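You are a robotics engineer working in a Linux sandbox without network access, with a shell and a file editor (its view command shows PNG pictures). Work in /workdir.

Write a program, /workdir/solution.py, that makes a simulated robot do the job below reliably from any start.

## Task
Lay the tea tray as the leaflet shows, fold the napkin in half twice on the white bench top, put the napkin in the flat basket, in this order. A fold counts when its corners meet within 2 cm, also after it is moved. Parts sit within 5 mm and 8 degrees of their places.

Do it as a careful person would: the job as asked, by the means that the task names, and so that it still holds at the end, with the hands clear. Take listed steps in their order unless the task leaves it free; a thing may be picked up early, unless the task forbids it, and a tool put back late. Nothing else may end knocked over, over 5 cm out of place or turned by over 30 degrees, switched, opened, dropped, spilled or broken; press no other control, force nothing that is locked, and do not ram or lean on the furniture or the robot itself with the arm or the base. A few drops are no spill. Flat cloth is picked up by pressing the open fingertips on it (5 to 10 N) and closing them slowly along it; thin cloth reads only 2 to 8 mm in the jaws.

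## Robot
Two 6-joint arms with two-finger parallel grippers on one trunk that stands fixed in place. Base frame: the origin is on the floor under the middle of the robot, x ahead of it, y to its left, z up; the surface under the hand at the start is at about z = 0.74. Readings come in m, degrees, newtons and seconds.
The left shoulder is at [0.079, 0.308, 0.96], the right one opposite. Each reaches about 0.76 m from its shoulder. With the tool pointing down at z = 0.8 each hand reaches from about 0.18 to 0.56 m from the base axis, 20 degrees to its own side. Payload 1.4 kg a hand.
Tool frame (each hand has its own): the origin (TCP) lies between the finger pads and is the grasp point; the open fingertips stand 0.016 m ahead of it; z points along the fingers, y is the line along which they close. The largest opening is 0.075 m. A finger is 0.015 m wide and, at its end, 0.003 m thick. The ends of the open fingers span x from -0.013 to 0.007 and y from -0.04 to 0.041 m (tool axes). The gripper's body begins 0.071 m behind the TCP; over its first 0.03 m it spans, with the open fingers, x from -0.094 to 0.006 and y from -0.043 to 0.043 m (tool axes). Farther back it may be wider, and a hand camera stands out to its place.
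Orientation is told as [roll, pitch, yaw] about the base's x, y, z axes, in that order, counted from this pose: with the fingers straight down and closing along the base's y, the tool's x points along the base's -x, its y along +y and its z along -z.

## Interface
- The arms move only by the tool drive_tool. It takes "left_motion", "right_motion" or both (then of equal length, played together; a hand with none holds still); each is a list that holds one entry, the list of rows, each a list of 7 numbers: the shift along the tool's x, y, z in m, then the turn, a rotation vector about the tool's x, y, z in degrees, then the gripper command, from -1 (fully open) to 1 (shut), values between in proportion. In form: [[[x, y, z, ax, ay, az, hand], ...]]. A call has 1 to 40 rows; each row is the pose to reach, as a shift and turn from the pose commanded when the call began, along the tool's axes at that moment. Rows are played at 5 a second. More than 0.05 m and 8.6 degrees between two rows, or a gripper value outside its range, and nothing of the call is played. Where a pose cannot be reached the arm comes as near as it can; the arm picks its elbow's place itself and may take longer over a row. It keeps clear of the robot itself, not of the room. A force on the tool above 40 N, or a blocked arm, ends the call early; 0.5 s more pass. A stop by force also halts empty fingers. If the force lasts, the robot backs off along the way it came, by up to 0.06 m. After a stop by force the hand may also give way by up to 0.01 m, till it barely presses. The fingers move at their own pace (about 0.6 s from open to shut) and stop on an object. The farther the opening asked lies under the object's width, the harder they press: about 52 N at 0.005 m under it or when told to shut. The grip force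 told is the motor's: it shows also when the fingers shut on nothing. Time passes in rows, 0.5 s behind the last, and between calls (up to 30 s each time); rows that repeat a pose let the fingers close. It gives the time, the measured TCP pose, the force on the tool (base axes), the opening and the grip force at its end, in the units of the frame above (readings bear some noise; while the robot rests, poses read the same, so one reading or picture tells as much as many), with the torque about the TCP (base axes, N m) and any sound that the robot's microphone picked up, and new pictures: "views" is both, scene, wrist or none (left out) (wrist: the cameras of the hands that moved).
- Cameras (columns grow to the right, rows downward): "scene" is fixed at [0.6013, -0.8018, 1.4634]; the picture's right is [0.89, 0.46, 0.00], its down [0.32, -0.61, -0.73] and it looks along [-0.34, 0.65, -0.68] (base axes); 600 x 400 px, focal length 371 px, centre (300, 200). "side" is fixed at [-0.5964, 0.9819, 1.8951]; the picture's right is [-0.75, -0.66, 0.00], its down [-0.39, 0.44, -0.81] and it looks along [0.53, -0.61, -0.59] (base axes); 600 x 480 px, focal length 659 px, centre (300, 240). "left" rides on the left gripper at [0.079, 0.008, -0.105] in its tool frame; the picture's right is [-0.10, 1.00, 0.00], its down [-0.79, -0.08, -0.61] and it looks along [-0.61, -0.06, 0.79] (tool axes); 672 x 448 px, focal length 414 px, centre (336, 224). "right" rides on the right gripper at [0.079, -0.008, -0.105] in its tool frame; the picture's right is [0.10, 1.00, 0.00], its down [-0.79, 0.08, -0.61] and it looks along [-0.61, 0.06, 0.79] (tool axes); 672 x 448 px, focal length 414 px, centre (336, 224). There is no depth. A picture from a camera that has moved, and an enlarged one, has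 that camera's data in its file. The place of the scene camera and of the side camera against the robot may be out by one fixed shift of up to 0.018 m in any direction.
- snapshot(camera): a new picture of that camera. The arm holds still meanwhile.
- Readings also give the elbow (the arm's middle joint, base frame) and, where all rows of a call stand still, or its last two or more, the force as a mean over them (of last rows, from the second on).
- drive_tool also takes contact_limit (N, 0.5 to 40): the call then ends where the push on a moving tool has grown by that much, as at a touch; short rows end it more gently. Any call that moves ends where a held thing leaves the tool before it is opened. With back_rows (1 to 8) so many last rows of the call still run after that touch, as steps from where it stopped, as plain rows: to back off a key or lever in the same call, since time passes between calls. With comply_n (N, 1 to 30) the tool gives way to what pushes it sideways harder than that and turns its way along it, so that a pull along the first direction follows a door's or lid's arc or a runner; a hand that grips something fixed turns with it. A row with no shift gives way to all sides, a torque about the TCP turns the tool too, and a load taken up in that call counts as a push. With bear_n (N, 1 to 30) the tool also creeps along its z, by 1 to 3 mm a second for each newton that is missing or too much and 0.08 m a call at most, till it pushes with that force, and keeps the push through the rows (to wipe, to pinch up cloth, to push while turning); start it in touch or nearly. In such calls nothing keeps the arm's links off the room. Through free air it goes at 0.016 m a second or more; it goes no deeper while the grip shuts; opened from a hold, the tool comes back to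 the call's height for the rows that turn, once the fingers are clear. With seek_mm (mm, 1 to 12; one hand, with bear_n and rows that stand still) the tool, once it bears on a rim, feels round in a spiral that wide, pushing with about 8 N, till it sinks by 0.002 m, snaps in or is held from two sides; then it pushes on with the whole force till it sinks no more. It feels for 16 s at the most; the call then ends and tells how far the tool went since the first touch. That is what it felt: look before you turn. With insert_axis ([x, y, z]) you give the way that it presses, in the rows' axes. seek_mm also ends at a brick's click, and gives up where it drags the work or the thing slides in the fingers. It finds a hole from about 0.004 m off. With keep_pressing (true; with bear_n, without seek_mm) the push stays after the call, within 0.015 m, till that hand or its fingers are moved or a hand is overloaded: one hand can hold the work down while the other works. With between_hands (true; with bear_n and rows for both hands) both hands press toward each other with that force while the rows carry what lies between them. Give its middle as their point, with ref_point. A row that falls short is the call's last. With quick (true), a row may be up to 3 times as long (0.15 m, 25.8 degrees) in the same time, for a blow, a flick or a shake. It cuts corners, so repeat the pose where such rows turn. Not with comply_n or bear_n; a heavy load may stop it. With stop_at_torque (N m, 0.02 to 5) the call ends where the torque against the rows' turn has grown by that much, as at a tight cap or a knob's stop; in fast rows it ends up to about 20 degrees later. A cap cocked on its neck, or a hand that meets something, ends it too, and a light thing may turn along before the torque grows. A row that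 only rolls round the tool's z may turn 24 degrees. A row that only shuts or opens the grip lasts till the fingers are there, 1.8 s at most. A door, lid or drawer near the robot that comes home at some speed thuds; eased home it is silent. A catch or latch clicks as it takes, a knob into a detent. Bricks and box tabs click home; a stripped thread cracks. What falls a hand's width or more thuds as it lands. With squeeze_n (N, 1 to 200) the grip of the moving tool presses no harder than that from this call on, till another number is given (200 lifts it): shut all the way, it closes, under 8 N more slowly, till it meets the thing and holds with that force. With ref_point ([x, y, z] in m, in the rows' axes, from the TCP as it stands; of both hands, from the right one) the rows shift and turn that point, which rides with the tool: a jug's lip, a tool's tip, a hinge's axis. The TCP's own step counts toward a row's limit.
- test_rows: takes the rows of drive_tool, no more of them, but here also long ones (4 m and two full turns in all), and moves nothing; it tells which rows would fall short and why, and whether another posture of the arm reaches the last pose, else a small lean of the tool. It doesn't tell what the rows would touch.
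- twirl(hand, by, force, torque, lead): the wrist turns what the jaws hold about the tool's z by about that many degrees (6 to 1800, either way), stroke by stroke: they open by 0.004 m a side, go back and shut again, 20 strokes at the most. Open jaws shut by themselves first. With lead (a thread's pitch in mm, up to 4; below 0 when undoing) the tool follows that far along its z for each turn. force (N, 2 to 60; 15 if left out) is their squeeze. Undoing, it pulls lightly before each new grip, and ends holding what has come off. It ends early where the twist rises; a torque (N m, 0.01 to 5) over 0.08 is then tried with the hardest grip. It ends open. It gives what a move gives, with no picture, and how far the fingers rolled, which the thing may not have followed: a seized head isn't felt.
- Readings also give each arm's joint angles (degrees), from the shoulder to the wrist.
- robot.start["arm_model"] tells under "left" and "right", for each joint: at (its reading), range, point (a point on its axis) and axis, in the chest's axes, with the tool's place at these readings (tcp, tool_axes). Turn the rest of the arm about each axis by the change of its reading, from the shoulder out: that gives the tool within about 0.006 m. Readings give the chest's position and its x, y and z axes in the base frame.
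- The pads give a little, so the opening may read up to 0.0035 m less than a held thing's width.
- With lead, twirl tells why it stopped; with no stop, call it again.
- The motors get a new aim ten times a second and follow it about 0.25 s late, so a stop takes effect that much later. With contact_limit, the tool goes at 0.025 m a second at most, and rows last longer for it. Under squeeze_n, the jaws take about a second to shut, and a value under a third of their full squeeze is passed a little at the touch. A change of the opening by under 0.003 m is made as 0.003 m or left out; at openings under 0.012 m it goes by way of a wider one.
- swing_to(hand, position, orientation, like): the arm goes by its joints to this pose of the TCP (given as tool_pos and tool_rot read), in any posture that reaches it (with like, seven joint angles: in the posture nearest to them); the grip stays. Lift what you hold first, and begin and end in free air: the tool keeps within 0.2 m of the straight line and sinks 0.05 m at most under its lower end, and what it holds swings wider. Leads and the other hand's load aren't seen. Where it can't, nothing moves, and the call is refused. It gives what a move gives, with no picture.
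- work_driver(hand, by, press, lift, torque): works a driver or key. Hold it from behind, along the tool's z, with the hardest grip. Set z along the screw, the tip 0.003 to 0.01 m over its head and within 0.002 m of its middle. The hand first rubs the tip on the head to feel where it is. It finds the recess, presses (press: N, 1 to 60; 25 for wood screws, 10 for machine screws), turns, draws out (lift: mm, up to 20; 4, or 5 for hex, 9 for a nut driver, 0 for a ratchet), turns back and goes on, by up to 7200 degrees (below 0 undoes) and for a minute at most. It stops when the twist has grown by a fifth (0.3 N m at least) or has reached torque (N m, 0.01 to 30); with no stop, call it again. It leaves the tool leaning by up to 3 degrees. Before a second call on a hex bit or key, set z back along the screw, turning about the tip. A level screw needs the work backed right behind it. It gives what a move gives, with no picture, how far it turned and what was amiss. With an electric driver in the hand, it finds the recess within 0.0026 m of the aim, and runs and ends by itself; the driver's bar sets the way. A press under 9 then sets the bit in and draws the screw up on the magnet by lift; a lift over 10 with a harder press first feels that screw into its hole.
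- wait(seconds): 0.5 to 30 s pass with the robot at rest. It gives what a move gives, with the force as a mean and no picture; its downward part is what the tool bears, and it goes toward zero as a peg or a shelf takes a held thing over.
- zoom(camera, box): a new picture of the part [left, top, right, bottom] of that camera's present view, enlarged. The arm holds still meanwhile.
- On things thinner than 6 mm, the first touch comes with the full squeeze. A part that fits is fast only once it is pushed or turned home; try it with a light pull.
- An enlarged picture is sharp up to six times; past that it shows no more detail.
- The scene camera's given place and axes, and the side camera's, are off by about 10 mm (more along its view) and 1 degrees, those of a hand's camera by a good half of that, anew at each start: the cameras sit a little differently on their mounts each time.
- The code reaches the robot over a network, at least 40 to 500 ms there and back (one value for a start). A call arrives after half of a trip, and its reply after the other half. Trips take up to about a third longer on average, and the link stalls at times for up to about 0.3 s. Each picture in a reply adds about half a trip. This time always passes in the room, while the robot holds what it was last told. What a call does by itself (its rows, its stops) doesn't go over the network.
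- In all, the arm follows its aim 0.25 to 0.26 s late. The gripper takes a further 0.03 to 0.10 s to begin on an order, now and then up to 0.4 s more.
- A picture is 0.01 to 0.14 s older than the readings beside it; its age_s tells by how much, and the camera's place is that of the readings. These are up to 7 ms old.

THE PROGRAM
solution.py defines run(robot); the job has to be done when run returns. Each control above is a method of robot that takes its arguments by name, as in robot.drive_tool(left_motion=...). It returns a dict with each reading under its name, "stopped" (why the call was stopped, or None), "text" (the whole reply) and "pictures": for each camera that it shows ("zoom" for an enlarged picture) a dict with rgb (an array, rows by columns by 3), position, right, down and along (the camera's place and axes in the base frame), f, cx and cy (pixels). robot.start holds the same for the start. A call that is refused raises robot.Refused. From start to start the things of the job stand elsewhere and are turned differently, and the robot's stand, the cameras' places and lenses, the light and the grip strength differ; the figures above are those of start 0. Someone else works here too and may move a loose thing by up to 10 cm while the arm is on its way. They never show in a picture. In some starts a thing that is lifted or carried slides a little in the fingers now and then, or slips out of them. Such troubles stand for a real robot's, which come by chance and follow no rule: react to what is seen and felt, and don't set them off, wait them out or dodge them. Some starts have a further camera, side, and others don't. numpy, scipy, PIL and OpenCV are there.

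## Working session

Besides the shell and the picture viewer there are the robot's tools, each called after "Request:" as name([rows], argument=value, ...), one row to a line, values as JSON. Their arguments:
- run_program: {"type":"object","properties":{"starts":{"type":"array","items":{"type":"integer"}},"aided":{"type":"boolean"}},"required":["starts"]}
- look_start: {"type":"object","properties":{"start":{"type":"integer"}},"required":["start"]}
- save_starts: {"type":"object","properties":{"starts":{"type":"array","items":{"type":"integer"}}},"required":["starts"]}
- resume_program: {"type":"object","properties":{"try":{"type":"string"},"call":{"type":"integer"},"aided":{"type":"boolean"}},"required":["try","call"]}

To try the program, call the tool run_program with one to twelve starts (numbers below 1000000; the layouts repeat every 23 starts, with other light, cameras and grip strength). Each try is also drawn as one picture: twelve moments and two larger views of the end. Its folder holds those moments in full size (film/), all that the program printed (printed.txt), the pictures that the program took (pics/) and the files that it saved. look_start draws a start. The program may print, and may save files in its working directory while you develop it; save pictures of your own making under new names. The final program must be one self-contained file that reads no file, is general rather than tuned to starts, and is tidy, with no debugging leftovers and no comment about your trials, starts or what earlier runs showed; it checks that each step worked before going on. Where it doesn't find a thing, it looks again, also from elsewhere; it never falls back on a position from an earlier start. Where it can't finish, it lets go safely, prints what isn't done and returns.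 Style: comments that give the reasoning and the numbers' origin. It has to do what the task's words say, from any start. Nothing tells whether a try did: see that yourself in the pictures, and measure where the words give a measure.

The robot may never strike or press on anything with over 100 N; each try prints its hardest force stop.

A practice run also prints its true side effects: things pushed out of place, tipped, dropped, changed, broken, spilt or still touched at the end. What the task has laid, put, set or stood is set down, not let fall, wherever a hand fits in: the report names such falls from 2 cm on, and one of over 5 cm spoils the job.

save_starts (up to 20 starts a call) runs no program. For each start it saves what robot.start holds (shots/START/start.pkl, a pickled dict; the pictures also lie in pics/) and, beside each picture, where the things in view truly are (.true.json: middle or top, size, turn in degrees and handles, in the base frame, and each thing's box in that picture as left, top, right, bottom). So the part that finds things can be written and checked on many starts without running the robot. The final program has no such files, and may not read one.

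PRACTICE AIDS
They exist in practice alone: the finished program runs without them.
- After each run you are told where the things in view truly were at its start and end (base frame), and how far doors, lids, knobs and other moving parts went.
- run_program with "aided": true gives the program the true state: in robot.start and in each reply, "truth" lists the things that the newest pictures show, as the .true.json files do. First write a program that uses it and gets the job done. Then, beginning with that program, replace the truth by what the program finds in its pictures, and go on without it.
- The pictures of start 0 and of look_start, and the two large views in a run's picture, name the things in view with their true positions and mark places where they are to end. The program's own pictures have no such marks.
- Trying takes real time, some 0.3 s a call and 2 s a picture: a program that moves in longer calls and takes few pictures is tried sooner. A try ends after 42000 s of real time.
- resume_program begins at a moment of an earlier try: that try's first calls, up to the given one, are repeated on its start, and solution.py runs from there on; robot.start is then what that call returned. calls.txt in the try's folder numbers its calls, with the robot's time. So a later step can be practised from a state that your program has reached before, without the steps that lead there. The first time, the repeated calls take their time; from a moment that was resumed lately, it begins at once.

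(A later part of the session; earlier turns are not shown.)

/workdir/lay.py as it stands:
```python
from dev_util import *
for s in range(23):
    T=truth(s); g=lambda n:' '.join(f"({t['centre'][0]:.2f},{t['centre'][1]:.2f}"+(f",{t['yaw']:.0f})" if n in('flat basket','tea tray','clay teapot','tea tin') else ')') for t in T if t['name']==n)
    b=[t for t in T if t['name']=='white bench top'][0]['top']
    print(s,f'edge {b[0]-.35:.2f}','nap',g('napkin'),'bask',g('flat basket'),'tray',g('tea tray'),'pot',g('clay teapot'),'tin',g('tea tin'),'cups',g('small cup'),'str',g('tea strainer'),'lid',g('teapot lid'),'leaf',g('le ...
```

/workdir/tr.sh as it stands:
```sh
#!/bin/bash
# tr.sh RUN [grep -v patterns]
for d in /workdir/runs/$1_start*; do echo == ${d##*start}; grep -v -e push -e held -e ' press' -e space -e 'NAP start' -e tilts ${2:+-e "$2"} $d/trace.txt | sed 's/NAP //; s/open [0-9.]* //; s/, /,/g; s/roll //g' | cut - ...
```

```bash
cd /workdir; python3 lay.py; ./tr.sh 026 | head -120
```

```text
0 edge 0.18 nap (0.38,-0.15) bask (0.28,-0.45,-91) tray (0.31,0.22,-93) pot (0.52,0.07,4) tin (0.43,0.40,87) cups (0.58,0.26) (0.44,-0.38) (0.61,-0.47) str (0.56,-0.35) lid (0.44,-0.49) leaf (0.74,-0.14)
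1 edge 0.23 nap (0.43,-0.05) bask (0.34,-0.38,-94) tray (0.34,0.30,-93) pot (0.59,0.21,25) tin (0.51,0.38,99) cups (0.63,0.38) (0.63,-0.23) (0.55,-0.38) str (0.59,-0.47) lid (0.52,-0.26) leaf 
2 edge 0.23 nap (0.45,0.05) bask (0.35,-0.28,-99) tray (0.37,0.39,-87) pot (0.58,0.32,0) tin (0.76,0.35,-31) cups (0.65,0.53) (0.68,-0.34) (0.64,-0.24) str (0.55,-0.17) lid (0.55,-0.35) leaf 
3 edge 0.18 nap (0.38,-0.05) bask (0.35,-0.37,13) tray (0.31,0.28,-87) pot (0.52,0.17,-8) tin (0.48,0.43,-46) cups (0.51,0.33) (0.60,-0.55) (0.59,-0.18) str (0.60,-0.00) lid (0.54,-0.46) leaf 
4 edge 0.18 nap (0.33,-0.09) bask (0.29,-0.39,-91) tray (0.31,0.24,-96) pot (0.56,0.14,1) tin (0.50,0.36,23) cups (0.71,0.19) (0.55,-0.42) (0.61,-0.18) str (0.61,-0.34) lid (0.45,-0.33) leaf 
5 edge 0.23 nap (0.43,-0.05) bask (0.35,-0.35,-102) tray (0.36,0.26,-90) pot (0.58,0.17,-7) tin (0.54,0.40,117) cups (0.67,0.32) (0.63,-0.22) (0.56,-0.44) str (0.52,-0.24) lid (0.67,-0.52) leaf 
6 edge 0.18 nap (0.36,0.10) bask (0.35,-0.20,-102) tray (0.32,0.47,88) pot (0.54,0.41,-46) tin (0.48,0.54,74) cups (0.60,0.26) (0.62,-0.14) (0.46,-0.38) str (0.55,-0.41) lid (0.59,0.01) leaf (0.76,0.16)
7 edge 0.18 nap (0.35,-0.15) bask (0.29,-0.42,-90) tray (0.28,0.22,-83) pot (0.58,0.09,3) tin (0.55,0.27,26) cups (0.46,0.21) (0.45,-0.65) (0.61,-0.32) str (0.56,-0.52) lid (0.54,-0.43) leaf 
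8 edge 0.18 nap (0.38,-0.00) bask (0.30,-0.32,-93) tray (0.32,0.42,-77) pot (0.54,0.25,10) tin (0.62,0.45,-54) cups (0.30,0.23) (0.51,-0.21) (0.51,-0.43) str (0.60,-0.33) lid (0.50,-0.30) leaf 
9 edge 0.18 nap (0.38,-0.15) bask (0.31,-0.43,-92) tray (0.35,0.13,-180) pot (0.57,0.18,82) tin (0.48,0.33,-168) cups (0.58,0.00) (0.54,-0.55) (0.57,-0.63) str (0.59,-0.14) lid (0.60,-0.31) leaf 
10 edge 0.18 nap (0.38,-0.00) bask (0.29,-0.31,-86) tray (0.30,0.35,-91) pot (0.53,0.23,-14) tin (0.71,0.34,104) cups (0.48,0.46) (0.55,-0.20) (0.66,-0.27) str (0.46,-0.19) lid (0.57,-0.46) leaf 
11 edge 0.18 nap (0.38,-0.00) bask (0.28,-0.29,-91) tray (0.37,0.49,86) pot (0.55,0.25,-9) tin (0.59,0.38,-148) cups (0.62,0.48) (0.70,-0.27) (0.55,-0.36) str (0.55,-0.45) lid (0.46,-0.28) leaf 
12 edge 0.18 nap (0.37,-0.11) bask (0.29,-0.39,-85) tray (0.36,0.24,-81) pot (0.57,0.17,180) tin (0.60,0.43,-125) cups (0.55,0.33) (0.58,-0.35) (0.66,-0.44) str (0.52,-0.47) lid (0.56,-0.26) leaf 
13 edge 0.18 nap (0.37,-0.01) bask (0.29,-0.30,-89) tray (0.28,0.33,-90) pot (0.50,0.22,4) tin (0.53,0.44,-97) cups (0.55,0.37) (0.69,-0.43) (0.52,-0.35) str (0.57,-0.15) lid (0.46,-0.49) leaf 
14 edge 0.18 nap (0.36,-0.05) bask (0.33,-0.33,-83) tray (0.33,0.25,-98) pot (0.53,0.19,-96) tin (0.61,0.33,-168) cups (0.39,0.49) (0.51,-0.36) (0.46,-0.53) str (0.67,-0.36) lid (0.58,-0.12) leaf 
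15 edge 0.23 nap (0.48,0.04) bask (0.35,-0.22,-84) tray (0.35,0.37,-93) pot (0.55,0.28,-7) tin (0.65,0.47,126) cups (0.35,0.56) (0.55,-0.23) (0.61,-0.38) str (0.50,-0.41) lid (0.67,-0.18) leaf 
16 edge 0.18 nap (0.38,-0.05) bask (0.29,-0.36,-91) tray (0.30,0.24,-93) pot (0.50,0.23,-14) tin (0.49,0.48,78) cups (0.47,0.40) (0.51,-0.26) (0.58,-0.18) str (0.47,-0.39) lid (0.58,-0.35) leaf (0.77,-0.05)
17 edge 0.23 nap (0.39,-0.15) bask (0.36,-0.46,-91) tray (0.34,0.16,-89) pot (0.54,0.09,-6) tin (0.57,0.23,167) cups (0.62,0.36) (0.56,-0.38) (0.58,-0.54) str (0.63,-0.14) lid (0.71,-0.37) leaf 
18 edge 0.23 nap (0.42,-0.16) bask (0.38,-0.43,-98) tray (0.35,0.15,-85) pot (0.59,0.19,-22) tin (0.36,0.34,1) cups (0.66,0.34) (0.58,-0.38) (0.68,-0.41) str (0.57,-0.48) lid (0.72,-0.57) leaf 
19 edge 0.23 nap (0.45,-0.06) bask (0.34,-0.34,-84) tray (0.36,0.28,-90) pot (0.56,0.19,3) tin (0.76,0.27,-118) cups (0.49,0.48) (0.54,-0.30) (0.53,-0.40) str (0.71,-0.32) lid (0.74,-0.41) leaf 
20 edge 0.18 nap (0.46,-0.14) bask (0.32,-0.44,-91) tray (0.32,0.15,-95) pot (0.53,0.16,176) tin (0.44,0.32,-13) cups (0.61,0.33) (0.58,-0.32) (0.48,-0.53) str (0.48,-0.41) lid (0.58,-0.59) leaf 
21 edge 0.23 nap (0.41,-0.05) bask (0.37,-0.32,-92) tray (0.37,0.24,-90) pot (0.57,0.18,1) tin (0.38,0.45,-75) cups (0.55,0.37) (0.63,-0.20) (0.59,-0.47) str (0.58,-0.32) lid (0.37,-0.52) leaf (0.75,0.06)
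22 edge 0.18 nap (0.41,-0.11) bask (0.29,-0.40,-84) tray (0.31,0.20,-90) pot (0.56,0.14,9) tin (0.47,0.29,65) cups (0.67,0.26) (0.66,-0.37) (0.53,-0.43) str (0.58,-0.28) lid (0.64,-0.53) leaf 
== 100
13 shut l 8 [1.2,0.8,0.2] -0.4 9.3 0.002 r 8 [-2.9,-0.1,-3.6] 0.2 10.6 0.002
15 up [0.002,0.002]
15 pinched top 31 x [249,-12] [251,-11] y [11,303] [9,302] max 395 z [2,1,1,1]
18 hang top 165 x [7,2] [5,-19] y [-3,277] [-1,297] max 297 z [17,28,13,23]
20 laid top 33 x [12,2] [-19,-12] y [-14,288] [17,302] max 302 z [3,3,1,1]
27 FOLD1 top 26 x [11,2] [-18,-9] y [-5,287] [25,299] max 299 z [3,3,1,1]
27 GAVE UP no plan [[0,8,16],[0,8,16,24,32,40]]
== 102
15 shut l 8 [1.,-1.1,1.7] -0.1 10.9 0.0018 r 8 [1.,-1.5,-2.2] -0.2 10.4 0.0018
17 up [0.0018,0.0018]
17 pinched top 29 x [255,-11] [258,-9] y [6,303] [3,301] max 401 z [2,1,1,1]
20 hang top 165 x [6,-4] [7,-2] y [2,302] [1,300] max 304 z [14,14,12,25]
22 laid top 26 x [-7,-1] [7,1] y [2,303] [-13,301] max 302 z [1,1,1,2]
29 FOLD1 top 19 x [-7,-1] [7,1] y [2,304] [-12,302] max 303 z [1,1,2,2]
41 first top 24 x [-9,-5] [14,1] y [7,301] [-15,295] max 301 z [1,1,1,2]
43 shut l 32 [13.9,-2.1,4.6] -0.3 10.8 0.0021 r 24 [-0.1,2.1,0.7] 0.4 9.7 0.0018
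45 up [0.0021,0.0018]
45 pinched top 28 x [1,-15] [27,12] y [16,286] [-10,259] max 286 z [1,1,1,2]
48 hang top 165 x [-18,-31] [23,-81] y [65,-35] [24,15] max 85 z [1,1,18,17]
50 laid top 33 x [10,-30] [40,-104] y [53,-54] [23,20] max 111 z [1,1,1,1]
57 FOLD2 top 29 x [17,-29] [50,-105] y [54,-53] [21,23] max 116 z [1,1,1,1]
72 shut r 0 [-1.3,6.9,-1.2] 3.2 11.3 0.0027
74 up [0.0027]
74 pinched top 47 x [23,-19] [88,-83] y [68,-35] [3,29] max 120 z [1,1,1,1]
76 hang top 209 x [-12,-18] [-9,-63] y [30,-31] [27,14] max 88 z [56,21,82,88]
78 laid top 59 x [11,-9] [26,-119] y [26,-81] [11,29] max 121 z [5,6,5,5]
83 BASKET top 40 x [11,-9] [20,-120] y [18,-82] [9,29] max 121 z [5,5,5,5]
== 103
15 shut l 8 [-0.3,0.3,0.2] -0.1 9.8 0.002 r 8 [-1.2,-0.6,-3.7] -0.0 10.0 0.002
17 up [0.002,0.002]
17 pinched top 32 x [255,-13] [257,-13] y [10,303] [8,303] max 401 z [2,1,1,1]
20 hang top 166 x [5,-4] [20,-4] y [3,301] [-11,301] max 305 z [11,18,22,18]
22 laid top 27 x [0,-5] [3,-4] y [-2,303] [-5,302] max 306 z [1,1,2,2]
29 FOLD1 top 19 x [0,-6] [3,-5] y [0,303] [-3,301] max 307 z [1,1,2,2]
39 Traceback (most recent call last):
  File "solution.py",line 2067,in run
    fold(room,robot,c,a2,(.148-ic-ih)/2,mid,0.,1,gap,force=force,first=first); C=nap(robot,'FOLD2'); room.park(B.left)
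    ~~~~^^^^^^^^^^^^^^^^^^^^^^^^^^^^^^^^^^^^^^^^^^^^^^^^^^^^^^^^^^^^^^^^^^^^^
  File "solution.py",line 2049,in fold
    ps=grab2(room,robot,st[0],gap,**k); nap(robot,'pinched'); B=room.body; B.look(B.left); B.look(B.right); st=floored(room,st)
  File "solution.py",line 2017,in grab2
    hold([now]*3)
    ~~~~^^^^^^^^^
  File "solution.py",line 2008,in hold
  File "solution.py",line 243,in play
    reply = self.take(self.robot.drive_tool(**motions,**options))
                      ~~~~~~~~~~~~~~~~~~~~~^^^^^^^^^^^^^^^^^^^^^^
  File "solution.py",line 1899,in call
    r=f(**k)
           ~~~~~~~~~~~~^^
Refused: row 1 steps farther than a row can; nothing moved

== 111
15 shut l 0 [0.9,-1.9,-0.] -0.1 11.0 0.0019 r 8 [-0.5,-1.,-3.] -0.0 9.5 0.0019
17 up [0.0019,0.0019]
17 pinched top 34 x [255,-26] [257,-25] y [25,302] [23,301] max 400 z [2,1,1,1]
20 hang top 165 x [2,-6] [4,-3] y [-21,293] [-23,291] max 298 z [6,20,20,13]
22 laid top 35 x [9,-5] [12,-5] y [-9,302] [-12,302] max 307 z [2,1,1,1]
29 FOLD1 top 19 x [9,-5] [12,-5] y [-8,302] [-11,301] max 306 z [2,1,1,1]
41 shut l 24 [1.,0.1,3.5] 0.2 8.7 0.0019 r 32 [-8.8,0.3,-0.6] 0.3 7.2 0.0029
43 up [0.0019,0.0029]
43 pinched top 35 x [12,0] [7,-4] y [-22,256] [-17,260] max 261 z [2,1,1,1]
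46 hang top 170 x [9,6] [-1,3] y [-12,-10] [-2,-7] max 17 z [18,21,15,16]
48 laid top 41 x [3,11] [-16,7] y [-22,-16] [-3,-12] max 27 z [2,1,1,1]
55 FOLD2 top 24 x [1,11] [-15,7] y [-20,-16] [-4,-12] max 25 z [1,1,1,1]
68 shut r 0 [-1.8,2.9,-2.8] 3.2 10.6 0.0034
70 up [0.0031]
70 pinched top 48 x [-1,12] [-14,7] y [-16,-16] [-3,-11] max 23 z [1,1,1,1]
72 hang top 206 x [12,15] [-2,16] y [-17,-12] [-3,-13] max 31 z [57,59,54,54]
74 laid top 55 x [-2,16] [-21,9] y [-33,-12] [-14,-5] max 35 z [5,5,5,5]
79 BASKET top 39 x [-3,16] [-22,9] y [-32,-13] [-13,-6] max 35 z [5,5,5,5]
```

```bash
cd /workdir && ls runs | tr '\n' ' '; echo; cat exp/n.py | cut -c1-260 | sed -n 1,60p; ./tr.sh 024 | cut -c1-130 | head -70
```

```text
003_start0 004_start0 005_start0 006_start1 007_start2 007_start3 007_start4 008_start1 008_start7 009_start0 009_start16 009_start3 010_start0 010_start16 010_start3 011_start3 012_start0 012_start11 012_start14 012_start15 012_start18 012_start19 012_start2 012_start20 012_start21 012_start6 012_start8 012_start9 013_start0 013_start19 013_start6 014_start100 014_start101 014_start102 014_start103 014_start104 014_start105 014_start106 014_start107 014_start108 014_start109 014_start111 014_start112 015_start100 015_start101 015_start102 015_start103 015_start104 015_start106 015_start107 015_start108 015_start109 015_start111 015_start112 015_start2 016_start104 016_start109 017_start100 017_start101 017_start102 017_start103 017_start104 017_start106 017_start107 017_start108 017_start109 017_start111 017_start112 017_start2 018_start100 018_start101 018_start102 018_start103 018_start104 018_start106 018_start107 018_start108 018_start109 018_start111 018_start112 018_start2 019_start102 019_start103 020_start100 020_start101 020_start103 020_start106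 021_start106 022_start100 022_start101 022_start102 022_start103 022_start107 022_start108 022_start109 022_start111 023_start100 023_start102 023_start107 023_start111 024_start100 024_start102 024_start103 024_start111 025_start100 025_start102 025_start103 025_start111 026_start100 026_start102 026_start103 026_start111 

def lay(room,robot,ps,end,w,L,spread=0,depth=6,drag=0,pull=0,pace=12,roll=0,floor=0.,pic=False):
    """end: where the hand ends; w: toward the hems"""
    trace('LAY',spread,depth,drag,pull,pace,roll)
    spread,depth,drag,pull,pace=np.array([spread,depth,drag,pull,pace])/1e3
    arms=[p.arm for p in ps]; mid=np.mean([p.tips for p in ps],axis=0); R=(0,-12,12,-24,24); u=ps[0].inward
    if not hasattr(room,'offs'): room.offs=[(p.tips-mid)@np.cross(UP,u) for p in ps]
    offs=[o+np.sign(o)*spread/2*(len(ps)>1) for o in room.offs]
    top=L+.014+(.03 if floor else 0); run_=L-depth+pull; a0=run_+drag+.04
    if mid[2]>BENCH+.1 or getattr(room,'first',True): st=stages(room,ps,offs,mid,u,[(0,.06),(0,top)],R)
    else: st=stages(room,ps,offs,mid,u,[(.05,.06),(.11,top)],R)
    room.first=False
    st+=stages(room,st[-1],offs,end,w,[(a0,top)],R)[1:]; mv(room,robot,st,.014); nap(robot,'hang'); room.body.take(robot.wait(seconds=1.)); nap(robot,'hang+1'); trace('held',[a.gap for a in arms])
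    if pic: shot(robot,end+a0*w+.07*UP,60)
    marks=[(a0-.015,L+.004),(a0-.04,L-depth)]+[(run_,L-depth)]*int(drag>0)+[(run_-.035,L-depth-.028),(.025+pull*.5,.045),(.01,.018),(0,.01)]
    if floor: marks=[(a0,L+.012),(a0-.03,L-.004),(a0-.06,L-.035),(.012,.025),(0,.012)]
    st=stages(room,st[-1],offs,end,w,[(a,z+floor) for a,z in marks],R); mv(room,robot,st,pace); nap(robot,'laid')
    return st[-1]
def fresh(room):
    room.first=True
    if hasattr(room,'offs'): del room.offs
def tries(f):
    for k in range(2):
        ps=f()
        if ps: return ps
    raise Trouble('missed')
def run(robot):
    robot,room,n=setup(robot); B=room.body
    A=[dict(),dict(depth=4,drag=50),dict(depth=15,drag=50),dict(spread=5),dict(spread=5,depth=8,drag=50,pull=10)]
    V={'100':(1,24,[0,1,3,4],(55,.5),[0,1,2],(55,-8)),'102':(-1,24,[3,2,1,0],(55,.5),[1,2,0],(65,-8)),
       '103':(-1,14,[4,0,3,1],(75,.5),[2,0,1],(55,4)),'111':(-1,40,[1,3,0,4],(55,.56),[0,2,1],(75,-8))}[n]
    try:
        robot.tag='f1'; d,inset=V[:2]; inset/=1e3
        def g():
            C=nap(robot,'start'); w=-d*unit(at_height((C[[3,2]]-C[[0,1]]).mean(0),0)); v=unit(at_height((C[[0,3]]-C[[1,2]]).mean(0),0))
            return grab(room,robot,np.array([C[[0,3]].mean(0)-inset*v,C[[1,2]].mean(0)+inset*v]),w,B.arms,.055,-.055/2,8,.0012,'sq')
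        ps=tries(g); y=nap(robot)[:,1].mean(); u1=d*flat(0); fresh(room)
        for k in V[2]: ps=lay(room,robot,ps,at_height([.37+d*.105,y],BENCH),-u1,.133,**A[k],pic=k==V[2][0])
        unpinch(room,robot,ps,.045,1,.006); C=nap(robot,'FOLD1'); shot(robot,C.mean(0)+.07*u1)
        robot.tag='f2'; gap,share=V[3]; gap/=1e3
        def g():
            C=nap(robot); w=-unit(at_height((C[[0,3]]-C[[1,2]]).mean(0),0)); u1=d*np.cross(UP,w); c=C.mean(0)+.15*(1-share)*u1
            return grab(room,robot,[c],w,[B.right],gap,-gap/2,8,.0012,'sq')
        ps=tries(g); fresh(room)
        for k in V[4]: ps=lay(room,robot,ps,at_height([.37,y+.05],BENCH),flat(-np.pi/2),.133,**A[k],pic=True)
        B.look(B.right); unpinch(room,robot,ps,.045,1,.008); C=nap(robot,'FOLD2'); shot(robot,C.mean(0)+.07*u1+[0,.07,0])
        robot.tag='b'; gap,tail=V[5]; gap/=1e3; tail/=1e3; w=flat(-np.pi/2)
        def g():
            C=nap(robot); hem=at_height([.37,C[:,1].mean()],0)-.148*w
            return grab(room,robot,[hem],w,[B.right],gap,tail,8,.0012,'sq')
        ps=tries(g); fresh(room)
        b=room.basket; w=max((s*b.axes[:,i] for s in(1,-1) for i in(0,1)),key=lambda v:v@w); L=.152-(gap+tail)*.7
        ps=lay(room,robot,ps,at_height(b.place,BENCH)+(.072-L)*w,w,L,floor=.006,pic=True); B.look(B.right); unpinch(room,robot,ps,.045,1,.014); nap(robot,'BASKET')
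        room.peer(B.right,room.basket.place,30,0,.3)
    except Trouble as e: print('GAVE UP',robot.tag,e); trace('GAVE UP',e)
    except Exception:
        import traceback; trace(traceback.format_exc()); print('CRASH')
    finally: save_room(robot,room)
== 100
15 shut l 8 [0.3,1.3,-0.1] 0.1 9.8 0.002 r 8 [0.9,1.7,-3.6] 0.2 10.4 0.002
17 up [0.002,0.002]
19 LAY 0 6 0 0 12 0
20 hang top 165 x [24,-3] [6,-2] y [2,302] [20,301] max 304 z [13,17,16,20]
21 hang+1 top 165 x [6,-3] [6,-3] y [17,302] [17,302] max 305 z [12,16,16,19]
23 laid top 33 x [21,1] [2,-2] y [2,299] [21,302] max 302 z [2,2,1,1]
23 LAY 0 4 50 0 12 0
24 hang top 164 x [37,-6] [3,-3] y [-6,303] [28,300] max 306 z [14,17,17,20]
25 hang+1 top 164 x [32,-4] [3,-3] y [-8,302] [21,301] max 305 z [13,16,16,20]
26 laid top 33 x [19,-3] [2,-2] y [4,302] [21,301] max 304 z [1,2,1,1]
26 LAY 5 6 0 0 12 0
27 hang top 164 x [35,-6] [2,-2] y [-6,302] [27,298] max 304 z [15,16,16,21]
28 hang+1 top 164 x [25,-6] [3,-2] y [-7,302] [15,298] max 304 z [14,16,16,21]
29 laid top 33 x [18,-2] [3,-2] y [7,302] [22,302] max 304 z [1,2,1,1]
29 LAY 5 8 50 10 12 0
30 hang top 167 x [33,-7] [6,-3] y [-8,302] [19,298] max 305 z [14,18,18,22]
31 hang+1 top 167 x [35,-8] [3,-3] y [-8,302] [24,297] max 305 z [14,18,18,22]
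32 laid top 33 x [18,-3] [4,-1] y [2,303] [16,301] max 304 z [1,2,1,1]
37 FOLD1 top 17 x [23,-2] [5,-3] y [7,299] [25,300] max 302 z [1,2,1,1]
49 shut r 0 [1.3,0.6,-3.4] -0.5 10.4 0.0018
51 up [0.0016]
52 LAY 0 6 0 0 12 0
53 hang top 169 x [106,66] [96,-28] y [-6,52] [4,146] max 154 z [1,1,1,1]
54 hang+1 top 169 x [106,65] [97,-33] y [-5,49] [4,147] max 152 z [1,1,1,1]
56 laid top 53 x [113,58] [123,-53] y [7,25] [-3,136] max 147 z [1,20,1,0]
56 LAY 0 4 50 0 12 0
57 hang top 171 x [91,86] [125,6] y [-10,35] [-44,115] max 145 z [1,3,1,1]
58 hang+1 top 171 x [91,83] [125,3] y [-10,36] [-44,116] max 143 z [1,2,1,1]
60 laid top 46 x [121,27] [116,-65] y [-2,35] [3,127] max 154 z [1,13,1,1]
60 LAY 0 15 50 0 12 0
61 hang top 169 x [110,84] [90,-30] y [-15,38] [5,152] max 154 z [2,1,1,1]
62 hang+1 top 169 x [110,83] [91,-37] y [-14,32] [5,152] max 152 z [2,1,1,1]
64 laid top 48 x [125,25] [114,-68] y [-2,34] [9,127] max 154 z [1,11,1,1]
69 FOLD2 top 47 x [125,23] [114,-68] y [-2,36] [9,127] max 155 z [1,10,1,1]
79 shut r 0 [0.3,3.8,-2.6] 0.6 9.9 0.002
81 up [0.002]
82 LAY 0 6 0 0 12 0
84 hang top 205 x [160,-3] [154,10] y [9,26] [15,13] max 172 z [48,47,13,22]
85 hang+1 top 205 x [161,-5] [156,10] y [8,27] [13,12] max 172 z [49,47,14,22]
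87 laid top 61 x [142,30] [158,-48] y [16,-3] [0,75] max 166 z [5,6,29,30]
92 BASKET top 61 x [141,31] [157,-43] y [15,1] [-1,75] max 164 z [5,6,30,29]
== 102
15 shut l 8 [-0.,-0.,1.4] -0.2 10.1 0.0018 r 8 [-0.8,-1.8,-2.2] -0.6 10.9 0.0018
17 up [0.0018,0.0018]
19 LAY 5 6 0 0 12 0
20 hang top 168 x [10,-3] [13,-3] y [11,302] [8,302] max 305 z [14,19,17,19]
21 hang+1 top 168 x [20,-4] [9,-3] y [6,302] [17,301] max 305 z [14,20,17,19]
23 laid top 30 x [0,-2] [9,-1] y [1,303] [-8,302] max 304 z [1,1,2,2]
23 LAY 0 15 50 0 12 0
24 hang top 169 x [5,-4] [7,-4] y [14,302] [12,302] max 306 z [14,20,18,19]
25 hang+1 top 169 x [7,-4] [8,-4] y [16,302] [15,302] max 306 z [14,20,18,18]
26 laid top 29 x [0,-3] [6,-3] y [1,303] [-5,303] max 306 z [1,1,2,2]
26 LAY 0 4 50 0 12 0
27 hang top 168 x [9,-4] [9,-4] y [13,302] [13,302] max 306 z [14,19,18,19]
28 hang+1 top 168 x [10,-4] [6,-4] y [13,302] [17,302] max 306 z [13,19,17,18]
29 laid top 30 x [0,-3] [8,-2] y [2,303] [-6,302] max 305 z [1,1,2,2]
29 LAY 0 6 0 0 12 0
30 hang top 168 x [6,-5] [7,-4] y [11,302] [10,301] max 306 z [13,19,18,17]
31 hang+1 top 168 x [9,-5] [5,-4] y [13,302] [17,301] max 306 z [13,19,17,17]
32 laid top 29 x [0,-2] [9,-2] y [2,302] [-7,302] max 304 z [1,1,1,2]
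37 FOLD1 top 19 x [-1,-2] [9,-2] y [3,302] [-7,302] max 304 z [1,1,2,2]
51 shut r 0 [-0.6,0.2,-1.5] -0.0 10.3 0.0018
53 up [0.0018]
54 LAY 0 4 50 0 12 0
55 hang top 164 x [107,-137] [133,22] y [45,177] [19,18] max 182 z [1,1,10,11]
56 hang+1 top 164 x [106,-136] [133,21] y [45,176] [18,19] max 181 z [1,1,10,11]
58 laid top 39 x [111,-66] [157,64] y [57,141] [11,11] max 183 z [1,1,1,1]
58 LAY 0 15 50 0 12 0
59 hang top 165 x [107,-123] [141,17] y [50,159] [16,19] max 168 z [1,1,11,10]
```

```bash
cd /workdir && ./tr.sh 025 | cut -c1-130 | grep -v -e hang+1 | head -70; sed -n 50,78p exp/o.py | cut -c1-250; ./tr.sh 018 | cut -c1-120 | head -50
```

```text
== 100
14 shut l 24 [6.4,1.6,2.4] -0.0 8.3 0.002 r 24 [-4.9,-0.3,-1.5] 0.1 8.9 0.0016
16 up [0.002,0.0016]
19 hang top 168 x [35,-43] [3,-41] y [-35,249] [-3,247] max 294 z [45,12,10,5]
21 FOLD1 top 34 x [47,-5] [5,-46] y [-47,249] [-5,290] max 299 z [1,1,1,1]
23 half top 158 x [52,-20] [8,-81] y [6,146] [50,207] max 227 z [27,20,9,1]
25 book top 160 x [78,12] [-37,-28] y [-12,23] [103,63] max 120 z [32,22,13,7]
28 laid top 38 x [75,46] [-7,-39] y [17,19] [99,104] max 143 z [2,1,1,0]
32 left off top 38 x [73,44] [-7,-38] y [21,20] [101,102] max 143 z [1,1,1,0]
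35 drawn top 38 x [70,41] [-12,-37] y [32,7] [114,85] max 142 z [10,1,1,0]
38 FOLD2 top 41 x [69,47] [-14,-38] y [31,11] [114,96] max 149 z [9,1,1,0]
54 shut r 16 [0.7,1.,-2.7] 0.5 9.1 0.0
56 up [0.0]
56 pinched top 41 x [66,45] [-13,-39] y [32,12] [111,96] max 146 z [9,1,1,0]
59 hang top 41 x [66,45] [-13,-39] y [32,12] [111,96] max 146 z [9,1,1,0]
61 laid top 41 x [66,45] [-13,-39] y [32,12] [111,96] max 146 z [9,1,1,0]
66 BASKET top 41 x [66,45] [-13,-39] y [32,12] [111,96] max 146 z [9,1,1,0]
== 102
14 shut l 16 [5.5,7.3,2.9] 1.7 8.2 0.0018 r 24 [-2.5,-0.7,-0.2] 0.1 9.3 0.0018
16 up [0.0018,0.0018]
19 hang top 174 x [39,-84] [24,-28] y [21,290] [36,234] max 327 z [90,15,13,17]
21 FOLD1 top 37 x [85,-50] [12,-43] y [-62,291] [11,284] max 342 z [1,1,1,1]
23 half top 162 x [82,-79] [22,-23] y [-15,249] [45,193] max 278 z [60,16,13,1]
25 book top 164 x [118,-8] [5,-43] y [-28,44] [85,79] max 128 z [57,23,18,7]
28 laid top 50 x [131,-24] [1,-21] y [-66,58] [64,55] max 133 z [1,1,1,3]
32 left off top 50 x [131,-23] [0,-21] y [-65,55] [66,53] max 133 z [1,1,1,2]
35 drawn top 44 x [130,-34] [-1,-22] y [-62,59] [69,47] max 134 z [1,1,1,2]
38 FOLD2 top 45 x [131,-34] [4,-28] y [-63,59] [64,53] max 135 z [1,1,1,2]
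52 shut r 16 [0.2,8.9,1.1] 2.4 10.6 0.0093
54 up [0.0033]
54 pinched top 38 x [132,-9] [12,-20] y [-67,45] [53,56] max 132 z [1,1,1,1]
57 hang top 201 x [26,-3] [7,-20] y [3,19] [22,36] max 107 z [9,51,74,113]
59 laid top 49 x [41,-29] [25,-17] y [39,17] [55,5] max 80 z [5,5,5,4]
64 BASKET top 47 x [46,-23] [28,-9] y [41,22] [59,8] max 87 z [5,5,5,5]
== 103
14 shut l 24 [5.,1.1,2.3] 0.1 9.9 0.002 r 24 [-3.6,1.6,-1.5] 0.3 8.7 0.002
16 up [0.002,0.002]
19 hang top 161 x [20,-54] [27,-16] y [19,285] [12,247] max 302 z [36,10,12,5]
21 FOLD1 top 35 x [-23,-62] [20,-12] y [32,299] [-11,249] max 311 z [1,1,1,1]
23 half top 160 x [67,20] [11,0] y [4,156] [60,176] max 190 z [25,14,9,1]
25 book top 159 x [30,28] [8,-6] y [17,24] [39,58] max 70 z [24,12,6,3]
28 laid top 43 x [55,-34] [25,-24] y [-20,37] [10,27] max 76 z [10,1,1,1]
32 left off top 39 x [55,-33] [25,-23] y [-20,36] [10,26] max 74 z [9,1,1,1]
35 drawn top 31 x [56,-32] [24,-22] y [-20,34] [12,24] max 71 z [8,1,1,1]
38 FOLD2 top 34 x [55,-27] [24,-22] y [-19,32] [12,27] max 69 z [7,1,1,1]
54 shut r 8 [2.1,0.4,-2.] 0.0 10.3 0.002
56 up [0.002]
56 pinched top 37 x [55,-23] [37,-16] y [-19,28] [-1,21] max 71 z [7,1,1,1]
58 hang top 193 x [-74,-194] [-17,-161] y [104,48] [47,15] max 251 z [1,1,72,32]
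60 laid top 61 x [-71,-201] [65,-108] y [119,139] [-17,46] max 252 z [4,-35,7,5]
65 BASKET top 60 x [-73,-202] [58,-112] y [118,134] [-13,44] max 253 z [4,-39,5,5]
== 111
16 shut l 16 [2.7,0.,2.3] 0.1 10.7 0.0019 r 32 [-2.6,0.3,-1.4] 0.0 10.9 0.0017
18 up [0.0017,0.0017]
21 hang top 168 x [23,-6] [7,9] y [-7,299] [9,284] max 299 z [4,19,16,13]
23 FOLD1 top 29 x [-10,-3] [5,1] y [12,302] [-3,298] max 302 z [1,1,1,2]
25 half top 164 x [4,-11] [5,7] y [3,195] [2,177] max 195 z [8,16,11,12]
27 book top 168 x [22,28] [11,-2] y [-13,-2] [-2,28] max 35 z [22,29,18,20]
30 laid top 35 x [20,9] [22,-29] y [-13,-11] [-15,27] max 39 z [2,3,1,1]
34 left off top 35 x [21,9] [23,-29] y [-13,-10] [-15,28] max 40 z [2,3,1,1]
37 drawn top 36 x [20,10] [25,-28] y [-11,-13] [-16,25] max 39 z [2,3,1,1]
40 FOLD2 top 33 x [20,10] [26,-29] y [-11,-14] [-17,25] max 39 z [2,2,1,1]
54 shut r 0 [-0.8,0.6,-1.6] 0.4 8.8 0.0014
56 up [0.0014]
56 pinched top 34 x [18,10] [50,-38] y [-10,-16] [-42,32] max 63 z [2,2,2,1]
58 hang top 203 x [-3,-102] [-7,-185] y [4,-11] [8,72] max 199 z [6,23,97,17]
60 laid top 62 x [55,-49] [59,-132] y [-4,-8] [-8,75] max 147 z [3,34,5,5]
65 BASKET top 63 x [56,-48] [62,-131] y [-4,-7] [-10,76] max 147 z [3,34,5,5]
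        robot.tag='f1'; C=nap(robot,'start'); w=unit(at_height((C[[3,2]]-C[[0,1]]).mean(0),0)); v=unit(at_height((C[[0,3]]-C[[1,2]]).mean(0),0))
        spots=C[[0,3]].mean(0)-inset*v,C[[1,2]].mean(0)+inset*v; a=apart(*spots)/2; y=C[:,1].mean()
        ps=[pinch_at(arm,at_height(s,BENCH+.001),w,0.)._replace(tilt=rad(t)) for arm,s,t in zip(B.arms,spots,tilts)]; trace('space',space([ps]))
        ps=grab2(room,robot,ps); B.look(B.left); B.look(B.right)
        up=[p.shifted((L+.002)*UP) for p in ps]; end=np.array([.37+d*.1,y,0]); flat_=book(room,ps,end,a,0,0,0,L+.014)
        st=along(room,flat_,end,lay_marks(L),-d*X); mv(room,robot,[ps,up,st[0]],.014); nap(robot,'hang'); shot(robot,at_height(st[0][0].tips,BENCH+.07)-a*Y,60)
        mv(room,robot,st,.012); C=nap(robot,'FOLD1'); shot(robot,C.mean(0)+.07*d*X)
        robot.tag='f2'; end2=np.array([.36,y+.07,0]); start=end2-(L+.034)*Y; here=np.array([.37,y,0])
        up=along(room,flat_,end,[(0,.01),(.05,.06),(.1,L+.014)],-d*X)
        bk=[book(room,ps,here+(start-here)*t/90*.5,a,rad(t),rad(roll),delta,L+.014) for t in range(0,91,10)]; trace('space',space(bk))
        mv(room,robot,up+bk[:6],.014); nap(robot,'half'); shot(robot,at_height(here,BENCH+.07),60)
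        st=along(room,bk[-1],end2,lay_marks(L),-Y); trace('space',space(st))
        mv(room,robot,bk[5:]+st[:1],.012); nap(robot,'book'); shot(robot,at_height(start,BENCH+.07),60); B.look(B.left)
        mv(room,robot,st,.012); nap(robot,'laid'); B.look(B.right)
        l,r=st[-1]; let_go(room,robot,l,.008); nap(robot,'left off'); B.look(B.right); room.park(B.left)
        r2=r._replace(roll=0.,tips=r.tips+delta*Y); mv(room,robot,[[r],[r2]],.004); nap(robot,'drawn'); let_go(room,robot,r2,.008); C=nap(robot,'FOLD2'); B.look(B.right)
        shot(robot,C.mean(0)+[.07,.07,0]); room.peer(B.right,C.mean(0)+[.07,.07,0],40,0,.28)
        robot.tag='b'; w=-X; hem=np.array([C[:,0].mean()+.148,C[:,1].mean()+.074,0])
        ps=leaned(room,[pinch_at(B.right,at_height(hem+w*(tail+gap/2),BENCH+.001),w,0.)],gap=gap); ps=grab2(room,robot,ps,gap); nap(robot,'pinched'); B.look(B.right)
        b=room.basket; w=max((s*b.axes[:,i] for s in(1,-1) for i in(0,1)),key=lambda v:v@w); L=.152-(gap+tail)*.7; end=at_height(b.place,BENCH)+(.072-L)*w
        p=ps[0]; q=p._replace(yaw=p.yaw+wrapped(heading(w)-heading(p.inward)))
        st=along(room,[q],end,[(L+.005,L+.05),(L+.005,L+.012),(L-.02,L-.004),(L-.05,L-.035),(.012,.025),(0,.012)],w,.006)
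        mv(room,robot,[[p],[p.shifted(.05*UP-.03*X)],[p.shifted((L+.045)*UP-.09*X)],st[0]],.014); nap(robot,'hang'); shot(robot,st[0][0].tips-.07*UP,60)
        mv(room,robot,st,.012); nap(robot,'laid'); B.look(B.right); unpinch(room,robot,st[-1],.03,1,.014); nap(robot,'BASKET')
        room.peer(B.right,room.basket.place,30,0,.3)
    except Trouble as e: print('GAVE UP',robot.tag,e); trace('GAVE UP',e)
    except Exception:
        import traceback; trace(traceback.format_exc()); print('CRASH')
    finally: save_room(robot,room)
== 100
15 shut l 0 [-1.1,12.,-0.3] 2.5 0.002 r 8 [2.5,6.,0.5] 4.4 0.002
16 up [0.002,0.002]
19 dragged top 59 x [252,-32] [257,-4] y [3,303] [-2,275] max 399 z [2,1,33,58]
24 laid top 31 x [29,-20] [29,1] y [-2,303] [-2,282] max 303 z [2,1,12,28]
27 open top 30 x [37,-21] [37,8] y [-2,303] [-2,274] max 303 z [2,1,12,27]
30 FOLD1 top 21 x [7,-7] [-12,5] y [-2,303] [17,291] max 303 z [2,1,2,9]
35 size [0.161,0.311] [0.376,0.006,0.74]
46 shut l 24 [8.8,6.2,0.2] 3.0 0.0031
47 up [0.0031]
52 laid top 42 x [9,-7] [15,33] y [-33,45] [-39,5] max 62 z [2,31,3,9]
54 open top 45 x [9,-7] [8,33] y [-35,46] [-34,6] max 68 z [2,38,3,10]
56 FOLD2 top 39 x [9,-7] [4,34] y [-38,47] [-33,6] max 70 z [2,39,3,11]
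60 size [0.16,0.157] [0.363,0.075,0.74]
72 shut r 32 [-7.9,7.,-0.5] 3.5 0.0023
73 up [0.0023]
76 hanging top 225 x [14,-1] [-52,5] y [-40,97] [26,91] max 244 z [5,226,147,11]
77 stopped ['right hand out of reach,approached as far as the arm can: r']
79 open top 60 x [11,-1] [-20,-30] y [-21,-15] [10,14] max 37 z [5,16,7,6]
80 stopped ['right hand out of reach,approached as far as the arm can: r']
81 BASKET top 60 x [11,-1] [-20,-30] y [-21,-15] [10,14] max 37 z [5,16,7,6]
== 101
15 shut l 24 [-4.9,9.1,0.4] 3.4 0.0 r 0 [-0.,6.6,-0.3] 3.7 0.0
16 up [0.0,0.0]
33 shut l 32 [-7.3,13.,-3.4] 1.5 0.0 r 0 [0.6,8.5,-0.9] 4.3 0.0
34 up [0.0,0.0]
50 shut l 32 [-7.9,10.2,0.8] 2.5 0.0018 r 0 [-0.6,10.,-0.9] 3.5 0.0
51 up [0.0,0.0]
55 GAVE UP missed
== 102
15 shut l 16 [-4.7,7.1,0.9] 5.5 0.0018 r 16 [4.6,7.9,0.5] 3.0 0.0018
16 up [0.0018,0.0018]
19 dragged top 66 x [282,-12] [249,32] y [-10,303] [23,259] max 399 z [2,1,66,35]
23 laid top 40 x [52,-12] [34,25] y [-8,302] [10,265] max 302 z [2,1,40,20]
26 open top 34 x [43,-12] [28,22] y [-8,302] [7,268] max 302 z [2,1,34,29]
29 FOLD1 top 27 x [63,-14] [-1,31] y [-9,303] [55,258] max 303 z [2,1,15,3]
34 size [0.141,0.306] [0.376,-0.003,0.74]
44 shut l 32 [8.6,2.4,0.3] 2.4 0.0018
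45 up [0.0018]
50 laid top 44 x [64,-8] [3,104] y [-7,176] [54,64] max 177 z [2,1,7,8]
52 open top 44 x [65,-8] [4,103] y [-6,176] [55,65] max 178 z [2,1,6,7]
54 FOLD2 top 44 x [65,-8] [4,104] y [-6,176] [55,64] max 178 z [2,1,7,7]
56 size [0.153,0.23] [0.373,0.036,0.74]
68 shut r 0 [1.8,22.4,0.7] 8.5 0.0036
69 up [0.0018]
72 hanging top 197 x [96,43] [-58,79] y [-67,109] [87,73] max 204 z [4,145,39,12]
75 open top 58 x [98,36] [-56,119] y [-68,158] [86,75] max 196 z [14,4,32,10]
77 BASKET top 58 x [97,36] [-55,119] y [-67,158] [85,75] max 196 z [14,4,32,10]
== 103
15 shut l 16 [-4.8,-2.9,0.8] 3.5 0.0012 r 16 [7.,-2.,0.8] 3.1 0.0
```

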